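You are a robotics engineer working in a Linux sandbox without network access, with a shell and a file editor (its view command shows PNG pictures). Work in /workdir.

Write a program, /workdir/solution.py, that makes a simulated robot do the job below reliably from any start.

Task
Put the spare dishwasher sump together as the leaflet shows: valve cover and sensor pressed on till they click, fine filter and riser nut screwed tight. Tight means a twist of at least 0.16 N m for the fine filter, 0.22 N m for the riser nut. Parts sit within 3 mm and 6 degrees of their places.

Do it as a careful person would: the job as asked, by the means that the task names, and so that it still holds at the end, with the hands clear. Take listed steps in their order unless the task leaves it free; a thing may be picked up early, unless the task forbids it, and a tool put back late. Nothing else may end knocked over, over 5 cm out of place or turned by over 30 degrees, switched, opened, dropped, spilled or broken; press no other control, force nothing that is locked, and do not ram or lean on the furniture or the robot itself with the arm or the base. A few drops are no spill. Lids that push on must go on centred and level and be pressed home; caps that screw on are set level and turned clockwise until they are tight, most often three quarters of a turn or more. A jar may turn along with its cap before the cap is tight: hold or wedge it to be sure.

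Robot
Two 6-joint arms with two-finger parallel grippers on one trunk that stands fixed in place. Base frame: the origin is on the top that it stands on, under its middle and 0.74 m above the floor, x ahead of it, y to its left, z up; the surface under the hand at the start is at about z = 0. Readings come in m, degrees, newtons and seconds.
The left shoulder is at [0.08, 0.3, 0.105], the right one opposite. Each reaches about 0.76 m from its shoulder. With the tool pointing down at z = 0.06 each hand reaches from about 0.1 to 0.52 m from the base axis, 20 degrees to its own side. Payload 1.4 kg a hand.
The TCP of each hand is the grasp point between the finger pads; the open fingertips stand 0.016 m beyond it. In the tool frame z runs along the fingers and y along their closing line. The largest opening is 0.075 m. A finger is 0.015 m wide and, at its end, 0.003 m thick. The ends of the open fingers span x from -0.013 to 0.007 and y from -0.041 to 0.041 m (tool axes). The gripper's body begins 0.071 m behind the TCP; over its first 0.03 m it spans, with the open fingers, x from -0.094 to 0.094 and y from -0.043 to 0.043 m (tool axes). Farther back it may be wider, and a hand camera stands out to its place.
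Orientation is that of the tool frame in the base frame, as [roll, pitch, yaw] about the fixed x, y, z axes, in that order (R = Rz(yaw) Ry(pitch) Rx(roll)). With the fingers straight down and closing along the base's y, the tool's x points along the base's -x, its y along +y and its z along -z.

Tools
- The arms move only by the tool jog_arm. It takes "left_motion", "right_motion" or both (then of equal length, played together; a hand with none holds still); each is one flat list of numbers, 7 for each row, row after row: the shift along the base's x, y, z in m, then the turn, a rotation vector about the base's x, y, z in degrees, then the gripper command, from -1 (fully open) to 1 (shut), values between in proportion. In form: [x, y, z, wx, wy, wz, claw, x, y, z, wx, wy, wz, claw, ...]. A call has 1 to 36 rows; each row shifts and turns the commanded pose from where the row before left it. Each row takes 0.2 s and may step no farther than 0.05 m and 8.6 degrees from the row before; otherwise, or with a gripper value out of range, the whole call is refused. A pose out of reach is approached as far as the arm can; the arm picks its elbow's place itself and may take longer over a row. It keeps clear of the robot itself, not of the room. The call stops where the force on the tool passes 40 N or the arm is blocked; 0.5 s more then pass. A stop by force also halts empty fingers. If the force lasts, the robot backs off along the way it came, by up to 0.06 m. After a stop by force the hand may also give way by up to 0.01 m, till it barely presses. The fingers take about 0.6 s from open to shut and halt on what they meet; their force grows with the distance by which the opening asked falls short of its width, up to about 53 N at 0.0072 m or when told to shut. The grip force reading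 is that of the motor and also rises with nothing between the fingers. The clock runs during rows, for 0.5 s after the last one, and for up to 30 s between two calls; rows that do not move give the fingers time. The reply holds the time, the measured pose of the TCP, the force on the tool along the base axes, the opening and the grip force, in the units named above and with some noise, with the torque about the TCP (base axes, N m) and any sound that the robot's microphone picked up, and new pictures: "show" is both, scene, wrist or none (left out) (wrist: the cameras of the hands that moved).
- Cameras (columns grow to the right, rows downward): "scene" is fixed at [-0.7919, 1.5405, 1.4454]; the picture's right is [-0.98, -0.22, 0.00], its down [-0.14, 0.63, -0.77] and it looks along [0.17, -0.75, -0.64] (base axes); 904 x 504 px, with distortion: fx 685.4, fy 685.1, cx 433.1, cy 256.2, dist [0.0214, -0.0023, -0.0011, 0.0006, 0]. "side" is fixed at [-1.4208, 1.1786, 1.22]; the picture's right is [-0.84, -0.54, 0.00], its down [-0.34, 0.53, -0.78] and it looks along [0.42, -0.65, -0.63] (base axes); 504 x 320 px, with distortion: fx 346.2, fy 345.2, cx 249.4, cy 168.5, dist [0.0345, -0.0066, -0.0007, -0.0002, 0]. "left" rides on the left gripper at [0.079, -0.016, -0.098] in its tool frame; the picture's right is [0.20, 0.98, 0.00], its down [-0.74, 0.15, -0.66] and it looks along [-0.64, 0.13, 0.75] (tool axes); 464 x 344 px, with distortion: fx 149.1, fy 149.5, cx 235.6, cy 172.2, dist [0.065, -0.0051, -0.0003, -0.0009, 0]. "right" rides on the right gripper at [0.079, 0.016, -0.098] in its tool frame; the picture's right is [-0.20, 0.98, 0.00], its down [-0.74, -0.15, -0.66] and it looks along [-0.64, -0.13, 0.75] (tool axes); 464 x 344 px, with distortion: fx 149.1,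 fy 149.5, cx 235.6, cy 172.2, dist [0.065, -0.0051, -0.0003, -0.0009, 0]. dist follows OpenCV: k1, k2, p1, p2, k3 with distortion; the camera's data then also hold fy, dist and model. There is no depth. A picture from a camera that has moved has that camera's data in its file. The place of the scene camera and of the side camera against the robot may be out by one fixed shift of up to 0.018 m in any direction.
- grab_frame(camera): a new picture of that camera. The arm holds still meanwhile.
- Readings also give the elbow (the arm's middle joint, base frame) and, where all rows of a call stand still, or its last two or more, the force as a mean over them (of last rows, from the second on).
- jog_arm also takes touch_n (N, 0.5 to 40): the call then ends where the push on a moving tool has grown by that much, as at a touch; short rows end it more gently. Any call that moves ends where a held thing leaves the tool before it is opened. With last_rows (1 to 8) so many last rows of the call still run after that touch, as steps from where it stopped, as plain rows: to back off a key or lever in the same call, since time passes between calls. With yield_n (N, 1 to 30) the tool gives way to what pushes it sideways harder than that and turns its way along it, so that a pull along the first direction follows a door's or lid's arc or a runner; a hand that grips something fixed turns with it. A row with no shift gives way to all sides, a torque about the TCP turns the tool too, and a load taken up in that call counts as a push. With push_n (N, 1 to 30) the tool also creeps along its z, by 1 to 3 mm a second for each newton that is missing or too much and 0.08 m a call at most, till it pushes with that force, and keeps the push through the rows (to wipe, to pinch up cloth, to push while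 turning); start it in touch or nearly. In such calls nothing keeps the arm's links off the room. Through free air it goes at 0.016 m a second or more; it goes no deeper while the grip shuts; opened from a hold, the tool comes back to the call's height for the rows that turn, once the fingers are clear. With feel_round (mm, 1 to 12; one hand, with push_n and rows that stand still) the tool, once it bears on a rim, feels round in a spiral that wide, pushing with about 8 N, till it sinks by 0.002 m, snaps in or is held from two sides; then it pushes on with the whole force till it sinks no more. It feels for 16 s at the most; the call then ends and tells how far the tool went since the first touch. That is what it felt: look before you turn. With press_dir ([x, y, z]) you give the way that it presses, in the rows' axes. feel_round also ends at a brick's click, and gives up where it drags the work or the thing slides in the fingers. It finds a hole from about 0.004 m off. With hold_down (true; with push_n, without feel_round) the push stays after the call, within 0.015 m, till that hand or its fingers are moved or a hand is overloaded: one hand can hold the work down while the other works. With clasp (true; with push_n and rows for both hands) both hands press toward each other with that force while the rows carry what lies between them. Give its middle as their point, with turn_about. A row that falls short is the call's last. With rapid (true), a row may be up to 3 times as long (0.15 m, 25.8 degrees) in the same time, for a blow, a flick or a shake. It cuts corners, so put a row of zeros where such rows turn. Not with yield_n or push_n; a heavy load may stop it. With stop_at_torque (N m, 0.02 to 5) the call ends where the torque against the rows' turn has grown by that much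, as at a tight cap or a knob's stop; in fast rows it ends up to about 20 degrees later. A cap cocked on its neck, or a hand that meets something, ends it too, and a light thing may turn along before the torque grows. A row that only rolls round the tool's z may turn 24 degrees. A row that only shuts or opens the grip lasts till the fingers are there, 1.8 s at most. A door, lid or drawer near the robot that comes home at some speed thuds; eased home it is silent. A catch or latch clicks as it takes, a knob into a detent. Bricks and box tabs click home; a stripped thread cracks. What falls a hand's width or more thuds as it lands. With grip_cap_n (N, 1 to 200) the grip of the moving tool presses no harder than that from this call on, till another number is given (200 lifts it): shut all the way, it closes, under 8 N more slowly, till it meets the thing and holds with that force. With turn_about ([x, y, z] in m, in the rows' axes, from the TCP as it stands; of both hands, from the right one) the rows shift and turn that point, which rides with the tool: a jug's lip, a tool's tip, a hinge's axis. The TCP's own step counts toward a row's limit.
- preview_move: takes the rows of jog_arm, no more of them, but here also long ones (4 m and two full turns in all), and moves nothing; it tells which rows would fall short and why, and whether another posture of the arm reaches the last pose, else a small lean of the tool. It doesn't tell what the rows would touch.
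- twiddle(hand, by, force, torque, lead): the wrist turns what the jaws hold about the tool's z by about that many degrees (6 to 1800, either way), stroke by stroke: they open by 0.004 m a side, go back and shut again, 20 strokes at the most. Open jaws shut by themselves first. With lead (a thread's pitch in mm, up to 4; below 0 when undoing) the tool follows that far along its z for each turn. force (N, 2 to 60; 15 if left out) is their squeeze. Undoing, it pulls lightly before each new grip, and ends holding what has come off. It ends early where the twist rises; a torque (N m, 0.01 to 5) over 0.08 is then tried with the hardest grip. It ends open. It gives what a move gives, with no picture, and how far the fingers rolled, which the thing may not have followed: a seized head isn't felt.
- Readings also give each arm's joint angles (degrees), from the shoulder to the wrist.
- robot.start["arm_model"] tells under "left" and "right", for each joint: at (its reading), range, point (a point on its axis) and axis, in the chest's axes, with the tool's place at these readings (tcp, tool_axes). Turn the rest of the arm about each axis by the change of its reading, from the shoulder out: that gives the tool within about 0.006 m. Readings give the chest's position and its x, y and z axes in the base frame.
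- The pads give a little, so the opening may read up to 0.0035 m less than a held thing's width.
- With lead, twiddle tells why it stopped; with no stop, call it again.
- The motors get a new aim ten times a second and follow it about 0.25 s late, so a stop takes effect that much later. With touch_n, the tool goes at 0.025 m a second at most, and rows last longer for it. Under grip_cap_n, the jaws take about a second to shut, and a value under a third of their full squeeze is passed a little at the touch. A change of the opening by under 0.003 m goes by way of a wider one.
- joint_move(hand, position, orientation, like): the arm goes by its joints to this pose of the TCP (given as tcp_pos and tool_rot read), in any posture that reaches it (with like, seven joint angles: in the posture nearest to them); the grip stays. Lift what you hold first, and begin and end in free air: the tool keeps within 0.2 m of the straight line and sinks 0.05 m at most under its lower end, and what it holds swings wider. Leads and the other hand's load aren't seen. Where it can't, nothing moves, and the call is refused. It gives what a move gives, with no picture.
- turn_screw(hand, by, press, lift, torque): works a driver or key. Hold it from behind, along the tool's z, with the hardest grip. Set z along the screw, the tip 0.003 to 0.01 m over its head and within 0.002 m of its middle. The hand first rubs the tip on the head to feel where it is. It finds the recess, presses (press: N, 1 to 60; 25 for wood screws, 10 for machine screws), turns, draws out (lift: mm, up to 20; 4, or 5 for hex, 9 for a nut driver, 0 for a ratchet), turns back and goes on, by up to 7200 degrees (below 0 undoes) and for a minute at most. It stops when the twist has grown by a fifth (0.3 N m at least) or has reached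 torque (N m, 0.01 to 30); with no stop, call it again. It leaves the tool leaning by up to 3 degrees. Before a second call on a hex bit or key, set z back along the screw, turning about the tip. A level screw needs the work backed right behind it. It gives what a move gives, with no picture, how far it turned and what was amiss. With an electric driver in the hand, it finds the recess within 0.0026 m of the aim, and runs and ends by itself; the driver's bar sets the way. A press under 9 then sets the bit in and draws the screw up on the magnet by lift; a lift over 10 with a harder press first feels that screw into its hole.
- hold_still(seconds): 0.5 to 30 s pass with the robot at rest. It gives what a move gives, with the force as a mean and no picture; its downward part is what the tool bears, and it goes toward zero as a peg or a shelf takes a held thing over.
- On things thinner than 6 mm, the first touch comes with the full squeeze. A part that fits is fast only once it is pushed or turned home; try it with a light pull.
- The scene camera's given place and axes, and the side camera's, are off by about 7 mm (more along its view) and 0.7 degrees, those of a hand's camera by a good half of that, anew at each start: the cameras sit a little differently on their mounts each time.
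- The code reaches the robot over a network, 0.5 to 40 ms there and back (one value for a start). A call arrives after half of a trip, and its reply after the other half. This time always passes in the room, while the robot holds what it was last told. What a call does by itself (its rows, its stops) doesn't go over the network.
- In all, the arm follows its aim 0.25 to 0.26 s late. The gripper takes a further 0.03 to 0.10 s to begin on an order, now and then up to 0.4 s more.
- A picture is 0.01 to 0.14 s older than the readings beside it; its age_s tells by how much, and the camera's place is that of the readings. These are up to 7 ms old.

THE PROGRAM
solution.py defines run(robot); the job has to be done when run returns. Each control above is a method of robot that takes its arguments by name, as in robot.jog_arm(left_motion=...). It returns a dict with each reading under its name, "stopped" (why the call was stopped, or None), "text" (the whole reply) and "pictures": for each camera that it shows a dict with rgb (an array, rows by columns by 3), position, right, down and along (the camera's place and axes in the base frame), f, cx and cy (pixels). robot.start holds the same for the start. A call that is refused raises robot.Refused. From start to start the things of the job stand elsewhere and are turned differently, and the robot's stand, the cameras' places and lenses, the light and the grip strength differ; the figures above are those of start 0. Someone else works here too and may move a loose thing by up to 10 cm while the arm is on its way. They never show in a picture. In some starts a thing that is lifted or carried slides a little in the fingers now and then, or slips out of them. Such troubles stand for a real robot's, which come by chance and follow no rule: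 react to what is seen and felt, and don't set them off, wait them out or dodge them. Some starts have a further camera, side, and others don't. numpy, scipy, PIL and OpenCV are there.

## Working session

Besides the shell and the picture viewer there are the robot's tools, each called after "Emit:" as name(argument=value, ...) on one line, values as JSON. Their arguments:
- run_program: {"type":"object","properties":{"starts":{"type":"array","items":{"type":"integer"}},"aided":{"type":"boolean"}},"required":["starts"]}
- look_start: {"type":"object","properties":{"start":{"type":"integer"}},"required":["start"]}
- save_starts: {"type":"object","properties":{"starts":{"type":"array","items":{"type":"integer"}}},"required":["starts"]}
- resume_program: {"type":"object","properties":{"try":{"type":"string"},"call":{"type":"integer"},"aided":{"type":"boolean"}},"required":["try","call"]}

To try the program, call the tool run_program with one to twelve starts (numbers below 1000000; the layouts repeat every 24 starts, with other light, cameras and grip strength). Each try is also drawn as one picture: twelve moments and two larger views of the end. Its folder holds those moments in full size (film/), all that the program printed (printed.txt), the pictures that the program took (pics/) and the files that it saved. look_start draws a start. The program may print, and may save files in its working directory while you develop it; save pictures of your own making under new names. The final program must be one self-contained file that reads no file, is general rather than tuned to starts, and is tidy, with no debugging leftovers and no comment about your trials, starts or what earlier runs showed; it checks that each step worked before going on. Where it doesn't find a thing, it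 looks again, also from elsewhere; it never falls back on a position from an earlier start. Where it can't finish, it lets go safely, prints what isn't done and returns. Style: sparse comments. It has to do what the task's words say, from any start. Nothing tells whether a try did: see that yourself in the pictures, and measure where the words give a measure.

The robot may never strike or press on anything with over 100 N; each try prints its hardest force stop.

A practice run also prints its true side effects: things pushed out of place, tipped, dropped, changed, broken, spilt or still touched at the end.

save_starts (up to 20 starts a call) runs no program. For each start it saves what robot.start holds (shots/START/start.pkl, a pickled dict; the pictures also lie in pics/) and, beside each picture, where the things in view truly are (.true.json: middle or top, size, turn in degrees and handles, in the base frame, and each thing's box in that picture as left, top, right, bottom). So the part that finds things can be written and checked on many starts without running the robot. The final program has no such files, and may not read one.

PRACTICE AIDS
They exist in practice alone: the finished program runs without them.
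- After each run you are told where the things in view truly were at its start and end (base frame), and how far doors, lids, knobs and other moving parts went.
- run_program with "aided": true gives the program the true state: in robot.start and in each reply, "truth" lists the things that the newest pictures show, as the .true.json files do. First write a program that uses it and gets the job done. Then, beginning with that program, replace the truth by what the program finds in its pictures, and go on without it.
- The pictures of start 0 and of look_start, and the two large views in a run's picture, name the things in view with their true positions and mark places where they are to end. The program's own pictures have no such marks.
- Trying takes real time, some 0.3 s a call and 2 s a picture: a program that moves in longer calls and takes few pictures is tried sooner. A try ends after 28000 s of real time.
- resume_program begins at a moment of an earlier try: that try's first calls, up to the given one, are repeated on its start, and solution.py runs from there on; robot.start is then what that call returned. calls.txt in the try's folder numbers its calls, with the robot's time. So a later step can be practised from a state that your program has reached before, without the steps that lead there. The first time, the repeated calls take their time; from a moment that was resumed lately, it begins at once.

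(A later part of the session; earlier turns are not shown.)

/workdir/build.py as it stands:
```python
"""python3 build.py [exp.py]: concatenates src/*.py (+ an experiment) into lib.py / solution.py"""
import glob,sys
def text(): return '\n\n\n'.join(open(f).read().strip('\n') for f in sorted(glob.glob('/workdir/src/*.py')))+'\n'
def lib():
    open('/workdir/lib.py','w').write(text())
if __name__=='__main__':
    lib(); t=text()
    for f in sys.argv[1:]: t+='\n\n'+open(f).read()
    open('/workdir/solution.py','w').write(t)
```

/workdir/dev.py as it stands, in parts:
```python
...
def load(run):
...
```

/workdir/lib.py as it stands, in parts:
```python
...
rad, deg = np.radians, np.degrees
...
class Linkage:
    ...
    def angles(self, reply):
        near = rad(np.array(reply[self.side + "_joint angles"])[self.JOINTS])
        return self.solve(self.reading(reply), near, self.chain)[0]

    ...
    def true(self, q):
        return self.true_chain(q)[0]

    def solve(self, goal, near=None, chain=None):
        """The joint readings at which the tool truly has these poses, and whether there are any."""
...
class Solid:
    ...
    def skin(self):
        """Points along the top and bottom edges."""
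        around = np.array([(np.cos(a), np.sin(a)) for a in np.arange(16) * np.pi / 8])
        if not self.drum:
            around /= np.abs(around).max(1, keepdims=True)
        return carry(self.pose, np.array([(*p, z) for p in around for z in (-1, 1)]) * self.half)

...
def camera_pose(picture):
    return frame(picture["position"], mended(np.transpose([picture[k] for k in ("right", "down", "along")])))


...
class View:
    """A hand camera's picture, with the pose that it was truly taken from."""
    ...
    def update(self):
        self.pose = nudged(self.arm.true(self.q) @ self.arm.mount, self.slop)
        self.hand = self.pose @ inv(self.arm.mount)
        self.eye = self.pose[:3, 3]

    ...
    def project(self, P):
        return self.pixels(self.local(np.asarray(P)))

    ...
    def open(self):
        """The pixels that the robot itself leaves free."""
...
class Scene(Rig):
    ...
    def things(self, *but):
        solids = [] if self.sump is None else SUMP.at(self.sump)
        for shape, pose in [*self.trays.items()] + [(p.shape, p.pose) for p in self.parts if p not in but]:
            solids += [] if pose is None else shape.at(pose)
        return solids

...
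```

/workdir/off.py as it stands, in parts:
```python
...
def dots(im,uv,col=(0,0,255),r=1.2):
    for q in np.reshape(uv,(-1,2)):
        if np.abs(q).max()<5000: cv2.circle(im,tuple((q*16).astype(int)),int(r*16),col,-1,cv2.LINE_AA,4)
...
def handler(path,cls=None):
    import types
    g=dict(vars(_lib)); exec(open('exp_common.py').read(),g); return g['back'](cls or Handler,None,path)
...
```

View /workdir/v/a.png

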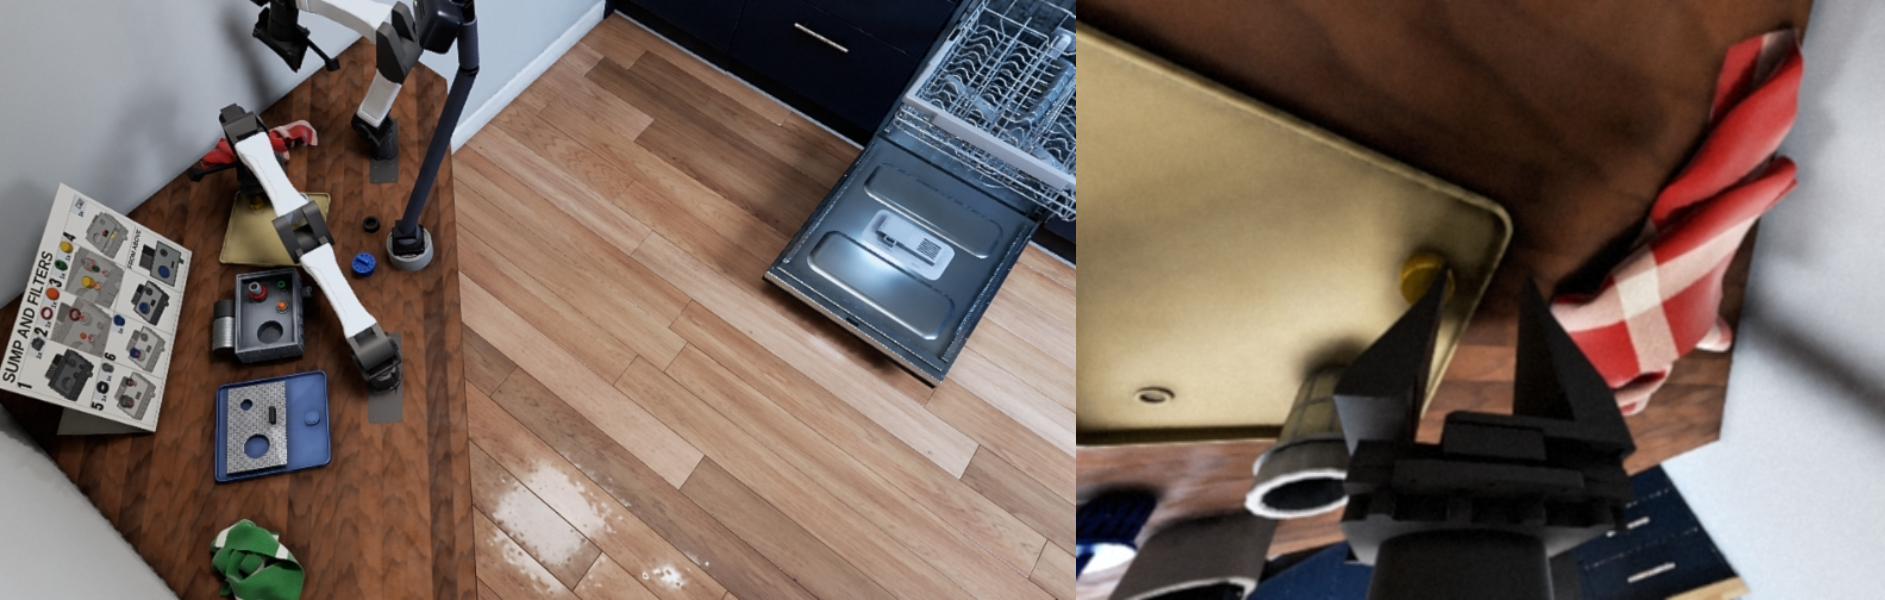

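```bash
cd /workdir && cat > t89.py <<'E'
from off import *
np.set_printoptions(precision=3)
run='034_start149'; S=handler(f'runs/{run}/state_200.pkl',Job); arm=S.arms[0]
J=json.load(open('runs/035_start149/pics/245_left.json')); print({k:v for k,v in J.items() if k not in('things',)})
T=camera_pose(J)@inv(arm.seat); q=arm.solve(T,rad([64,61,26,69,88,-109]),arm.chain)[0]; print(deg(q),T[:3,3],arm.true(q)[:3,3])
L=pickle.load(open(f'runs/{run}/log.pkl','rb'))
for n in range(202,215): print(n,arm.true(arm.angles(L[n]))[:3,3],arm.true(arm.angles(L[n]))[:3,2])
v=View(arm,S.arms,L[203]); v.q=q; v.colours=cv2.imread('runs/035_start149/pics/245_left.png')[...,::-1].astype(np.float32); v.update()
im=cv2.resize(v.colours[...,::-1].astype(np.uint8),None,fx=2,fy=2)
for sol in S.things(): dots(im,v.project(sol.skin())*2+0.5,(0,255,0))
cv2.imwrite('v/a.png',im)
E
python3 t89.py
```

```text
{'position': [0.4159, -0.1642, 0.1882], 'right': [0.2759, -0.8653, 0.4186], 'down': [-0.8185, 0.0168, 0.5743], 'along': [-0.504, -0.501, -0.7035], 'f': 149.1, 'cx': 235.6, 'cy': 172.2, 'fy': 149.5, 'dist': [0.065, -0.0051, -0.0003, -0.0009, 0], 'model': 'radial', 'age_s': 0.037}
[  64.3   58.3   30.2   66.6   88.5 -109. ] [ 0.4 -0.2  0.1] [ 0.4 -0.2  0.1]
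202 [ 0.3 -0.1  0. ] [ 0.  -0.1 -1. ]
203 [ 0.3 -0.1  0. ] [ 0.  -0.1 -1. ]
204 [ 0.3 -0.2  0.1] [ 0.1 -0.1 -1. ]
205 [ 0.4 -0.2  0.1] [ 0.1 -0.2 -1. ]
206 [ 0.4 -0.2  0. ] [ 0.1 -0.2 -1. ]
207 [ 0.3 -0.2  0. ] [ 0.  -0.1 -1. ]
208 [ 0.3 -0.2  0. ] [ 0.  -0.1 -1. ]
209 [ 0.3 -0.2  0. ] [ 0.1 -0.1 -1. ]
210 [ 0.4 -0.2  0.1] [ 0.1 -0.2 -1. ]
211 [ 0.4 -0.2  0. ] [ 0.1 -0.2 -1. ]
212 [ 0.4 -0.2  0. ] [ 0.1 -0.2 -1. ]
213 [ 0.3 -0.2  0. ] [ 0.  -0.1 -1. ]
214 [ 0.3 -0.2  0. ] [ 0.1 -0.1 -1. ]
```

View /workdir/v/a.png

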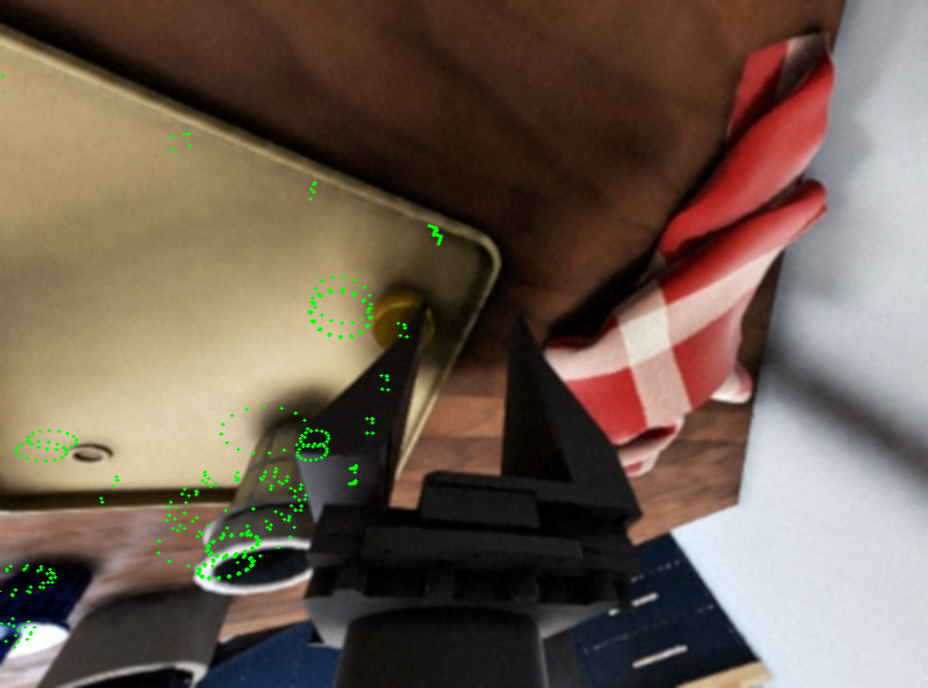

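```bash
cd /workdir && cat > t90.py <<'E'
import pickle,glob,sys,numpy as np
rows=[]
for d in sorted(sum([glob.glob(f'runs/{p}_*') for p in sys.argv[1:]],[])):
    try: L=pickle.load(open(d+'/log.pkl','rb')); C=pickle.load(open(d+'/calls.pkl','rb'))
    except Exception: continue
    for n in range(1,len(L)):
        c=C[n][1]
        for s in ('left','right'):
            if s+'_motion' in c and not L[n]['stopped'] and 'push_n' not in c:
                m=np.reshape(c[s+'_motion'],(-1,7))[:,:3].sum(0); a=np.array(L[n][s+'_tcp_pos'])-L[n-1][s+'_tcp_pos']
                rows.append((min(L[n][s+'_joint angles'][3],L[n-1][s+'_joint angles'][3]),1000*np.linalg.norm(a-m),1000*np.linalg.norm(m),d[5:],n,s[0],'grip_cap_n' in c,np.linalg.norm(L[n][s+'_contact_force'])))
pickle.dump(rows,open('elbow.pkl','wb'))
for lo,hi in ((0,25),(25,30),(30,35),(35,40),(40,45),(45,50),(50,60),(60,80),(80,180)):
    R=[r for r in rows if lo<=r[0]<hi and r[3]!='034_start149']; e=np.array([r[1] for r in R if r[2]<40] or [0]); print(lo,hi,len(R),'grips',sum(r[6] for r in R),'small moves',len(e),np.percentile(e,[50,90,99,100]).round(1),'runs',len({r[3] for r in R}))
for r in rows:
    if r[0]<42 and r[6]: print(r[3:6],r[0])
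E
python3 t90.py 027 028 029 030 032 033 034
```

```text
0 25 30 grips 0 small moves 13 [0.1 3.3 5.1 5.3] runs 9
25 30 15 grips 0 small moves 10 [ 3.3  7.6 11.9 12.4] runs 3
30 35 55 grips 1 small moves 26 [1.  2.6 3.9 4. ] runs 11
35 40 111 grips 0 small moves 49 [0.6 2.7 4.8 5.2] runs 16
40 45 171 grips 0 small moves 84 [1.  3.9 5.5 5.6] runs 22
45 50 427 grips 2 small moves 218 [0.7 4.  6.5 6.8] runs 37
50 60 781 grips 11 small moves 470 [ 0.8  2.9  5.8 16.5] runs 50
60 80 2049 grips 82 small moves 1341 [ 1.   3.3 10.1 24. ] runs 51
80 180 18872 grips 1051 small moves 15770 [ 0.9  2.8  7.  32.4] runs 51
('030_start95', 88, 'l') 32.6
('034_start149', 214, 'l') 30.6
```

```bash
cd /workdir && python3 - <<'E'
import pickle,numpy as np
L=pickle.load(open('runs/034_start149/log.pkl','rb'))
print([(n,r['left_joint angles'][1],r['left_joint angles'][3],r['left_joint angles'][4]) for n,r in enumerate(L) if r['left_joint angles'][4]>77 and (n==0 or abs(r['left_joint angles'][4]-L[n-1]['left_joint angles'][4])>0.5)][:40])
L=pickle.load(open('runs/030_start95/log.pkl','rb'))
for n in range(78,92): print(n,L[n]['left_joint angles'],L[n]['left_contact_force'],L[n]['left_tcp_pos'])
E
cat > t91.py <<'E'
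from off import *
np.set_printoptions(precision=3)
run='034_start149'; S=handler(f'runs/{run}/state_200.pkl',Job); arm=S.arms[0]
L=pickle.load(open(f'runs/{run}/log.pkl','rb'))
for n in range(202,215): print(n,(1000*arm.true(arm.angles(L[n]))[:3,3]).round(),arm.true(arm.angles(L[n]))[:3,2].round(2).tolist())
v=View(arm,S.arms,L[203]); im=cv2.resize(v.colours[...,::-1].astype(np.uint8),None,fx=2,fy=2)
for sol in S.things(): dots(im,v.project(sol.skin())*2+0.5,(0,255,0))
cv2.imwrite('v/a.png',im)
E
python3 t91.py
```

```text
[(0, 25.6, 78.0, 77.5), (1, 6.4, 95.7, 78.2), (5, -15.8, 112.0, 83.4), (7, -12.8, 118.8, 78.5), (11, -6.2, 114.7, 81.5), (15, -17.2, 113.6, 83.8), (17, 6.3, 103.6, 81.1), (381, -27.2, 123.3, 77.2), (423, -27.7, 123.7, 77.3), (459, 34.8, 56.2, 79.5), (463, -27.6, 123.7, 77.3), (503, -27.6, 123.6, 77.6)]
78 [42.5, 63.2, 0.0, 27.2, 63.8, 87.6, -4.0] [-3.7, 3.5, -0.9] [0.4749, -0.0851, 0.0472]
79 [42.6, 63.9, 0.0, 25.9, 64.8, 87.7, -3.9] [0.5, -0.9, -0.1] [0.4741, -0.0853, 0.046]
80 [42.6, 64.0, 0.0, 27.4, 64.1, 87.7, -3.9] [3.3, -3.1, 1.3] [0.4725, -0.0838, 0.038]
81 [42.6, 63.6, 0.0, 25.5, 64.8, 87.8, -3.4] [-2.6, 2.6, -0.8] [0.4747, -0.0861, 0.0507]
82 [42.6, 63.7, 0.0, 27.8, 63.9, 87.9, -3.9] [5.0, -4.6, 0.6] [0.4732, -0.0833, 0.0392]
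83 [42.4, 63.2, 0.0, 31.0, 61.1, 87.8, -3.8] [6.3, -4.9, 0.5] [0.4745, -0.0836, 0.0287]
84 [42.7, 62.0, 0.0, 33.3, 59.5, 87.9, -3.6] [1.1, -1.5, 1.2] [0.4729, -0.0856, 0.0303]
85 [42.5, 61.3, 0.0, 34.5, 58.4, 87.5, -3.9] [4.8, -4.2, 1.0] [0.4745, -0.0863, 0.0312]
86 [42.6, 61.3, 0.0, 34.1, 59.1, 87.6, -3.9] [-3.5, 4.2, -0.7] [0.4729, -0.0856, 0.0327]
87 [42.5, 61.6, 0.0, 33.9, 59.1, 87.9, -3.7] [-5.2, 4.0, -0.1] [0.4746, -0.0842, 0.0309]
88 [42.6, 62.2, 0.0, 32.6, 59.8, 87.8, -3.7] [-0.6, 0.2, 0.1] [0.4744, -0.0852, 0.0311]
89 [42.6, 65.8, 0.0, 20.5, 67.7, 87.8, -3.7] [-2.8, 3.2, -0.5] [0.4755, -0.0867, 0.053]
90 [42.5, 65.5, 0.0, 21.0, 68.1, 87.8, -3.7] [-2.7, 2.5, 0.0] [0.4736, -0.0839, 0.0534]
91 [30.5, -14.8, 0.0, 127.1, 46.3, 100.1, 30.1] [0.1, 0.0, 0.6] [0.2834, 0.177, 0.0839]
202 [ 336. -150.   49.] [0.02, -0.05, -1.0]
203 [ 336. -150.   50.] [0.02, -0.05, -1.0]
204 [ 348. -177.   52.] [0.06, -0.13, -0.99]
205 [ 360. -206.   63.] [0.12, -0.24, -0.96]
206 [ 357. -196.   43.] [0.1, -0.17, -0.98]
207 [ 346. -179.   31.] [0.05, -0.1, -0.99]
208 [ 343. -173.   38.] [0.04, -0.09, -0.99]
209 [ 345. -174.   39.] [0.05, -0.1, -0.99]
210 [ 360. -204.   57.] [0.12, -0.22, -0.97]
211 [ 363. -207.   45.] [0.14, -0.22, -0.97]
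212 [ 354. -197.   41.] [0.08, -0.18, -0.98]
213 [ 345. -178.   25.] [0.04, -0.09, -0.99]
214 [ 348. -178.   34.] [0.05, -0.1, -0.99]
```

View /workdir/v/a.png

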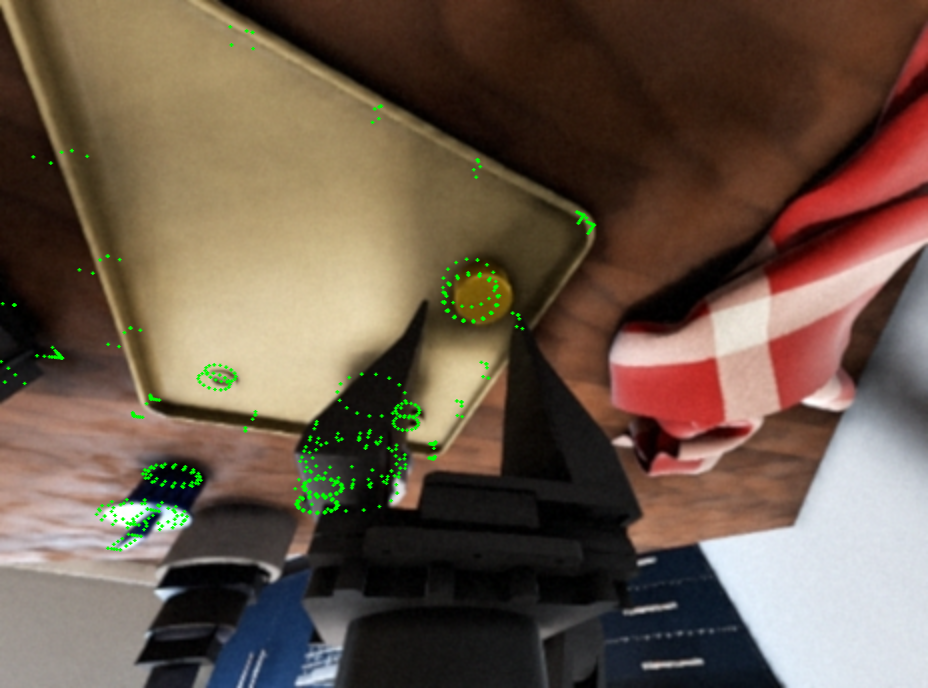

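```bash
cd /workdir && ls && wc -l src/*
```

```text
__pycache__
build.py
cands2_0.pkl
cands2_1.pkl
cands3_0.pkl
cands3_1.pkl
cands_0.pkl
cands_1.pkl
dev.py
e1.py
e2.py
ed.py
elbow.pkl
exp1.py
exp10.py
exp11.py
exp12.py
exp13.py
exp2.py
exp3.py
exp4.py
exp5.py
exp6.py
exp7.py
exp8.py
exp9.py
exp_common.py
exp_drop.py
exp_ins.py
exp_run.py
exp_survey.py
explore_base.py
fake.py
finds.pkl
fitarm.py
fitarm2.py
geo0.py
geo1.py
geo2.py
geo3.py
geo4.py
grip.pkl
grip0.py
grip1.py
inhand.pkl
kin0.py
lib.py
mk.sh
mont.py
n.sh
o0.txt
o1.txt
off.py
outline_check.py
pics
pos.pkl
route_033_start101_93.pkl
route_033_start122_188.pkl
route_033_start122_79.pkl
run_sfm.py
runs
sfm.py
shots
sm.sh
solution.py
src
src_ctx10
src_ctx13
start0
t1.py
t10.py
t11.py
t12.py
t13.py
t14.py
t15.py
t16.py
t17.py
t18.py
t19.py
t2.py
t20.py
t21.py
t22.py
t23.py
t24.py
t25.py
t26.py
t27.py
t28.py
t29.py
t3.py
t30.py
t31.py
t32.py
t33.py
t34.py
t35.py
t36.py
t37.py
t38.py
t39.py
t4.py
t40.py
t41.py
t42.py
t43.py
t44.py
t45.py
t45b.py
t46.py
t47.py
t48.py
t49.py
t5.py
t50.py
t51.py
t52.py
t53.py
t54.py
t6.py
t60.py
t61.py
t62.py
t63.py
t64.py
t65.py
t66.py
t67.py
t68.py
t69.py
t7.py
t70.py
t71.py
t72.py
t73.py
t74.py
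t75.py
t8.py
t80.py
t81.py
t82.py
t83.py
t84.py
t85.py
t86.py
t87.py
t88.py
t89.py
t9.py
t90.py
t91.py
tab0.py
v
view_crop.py
  118 src/00_base.py
  119 src/10_linkage.py
  174 src/15_shapes.py
   84 src/17_parts.py
  104 src/20_view.py
   91 src/30_calibrate.py
   92 src/35_fit.py
   92 src/36_find.py
  228 src/40_robot.py
  201 src/50_scene.py
  239 src/60_handling.py
  243 src/70_job.py
 1785 total
```

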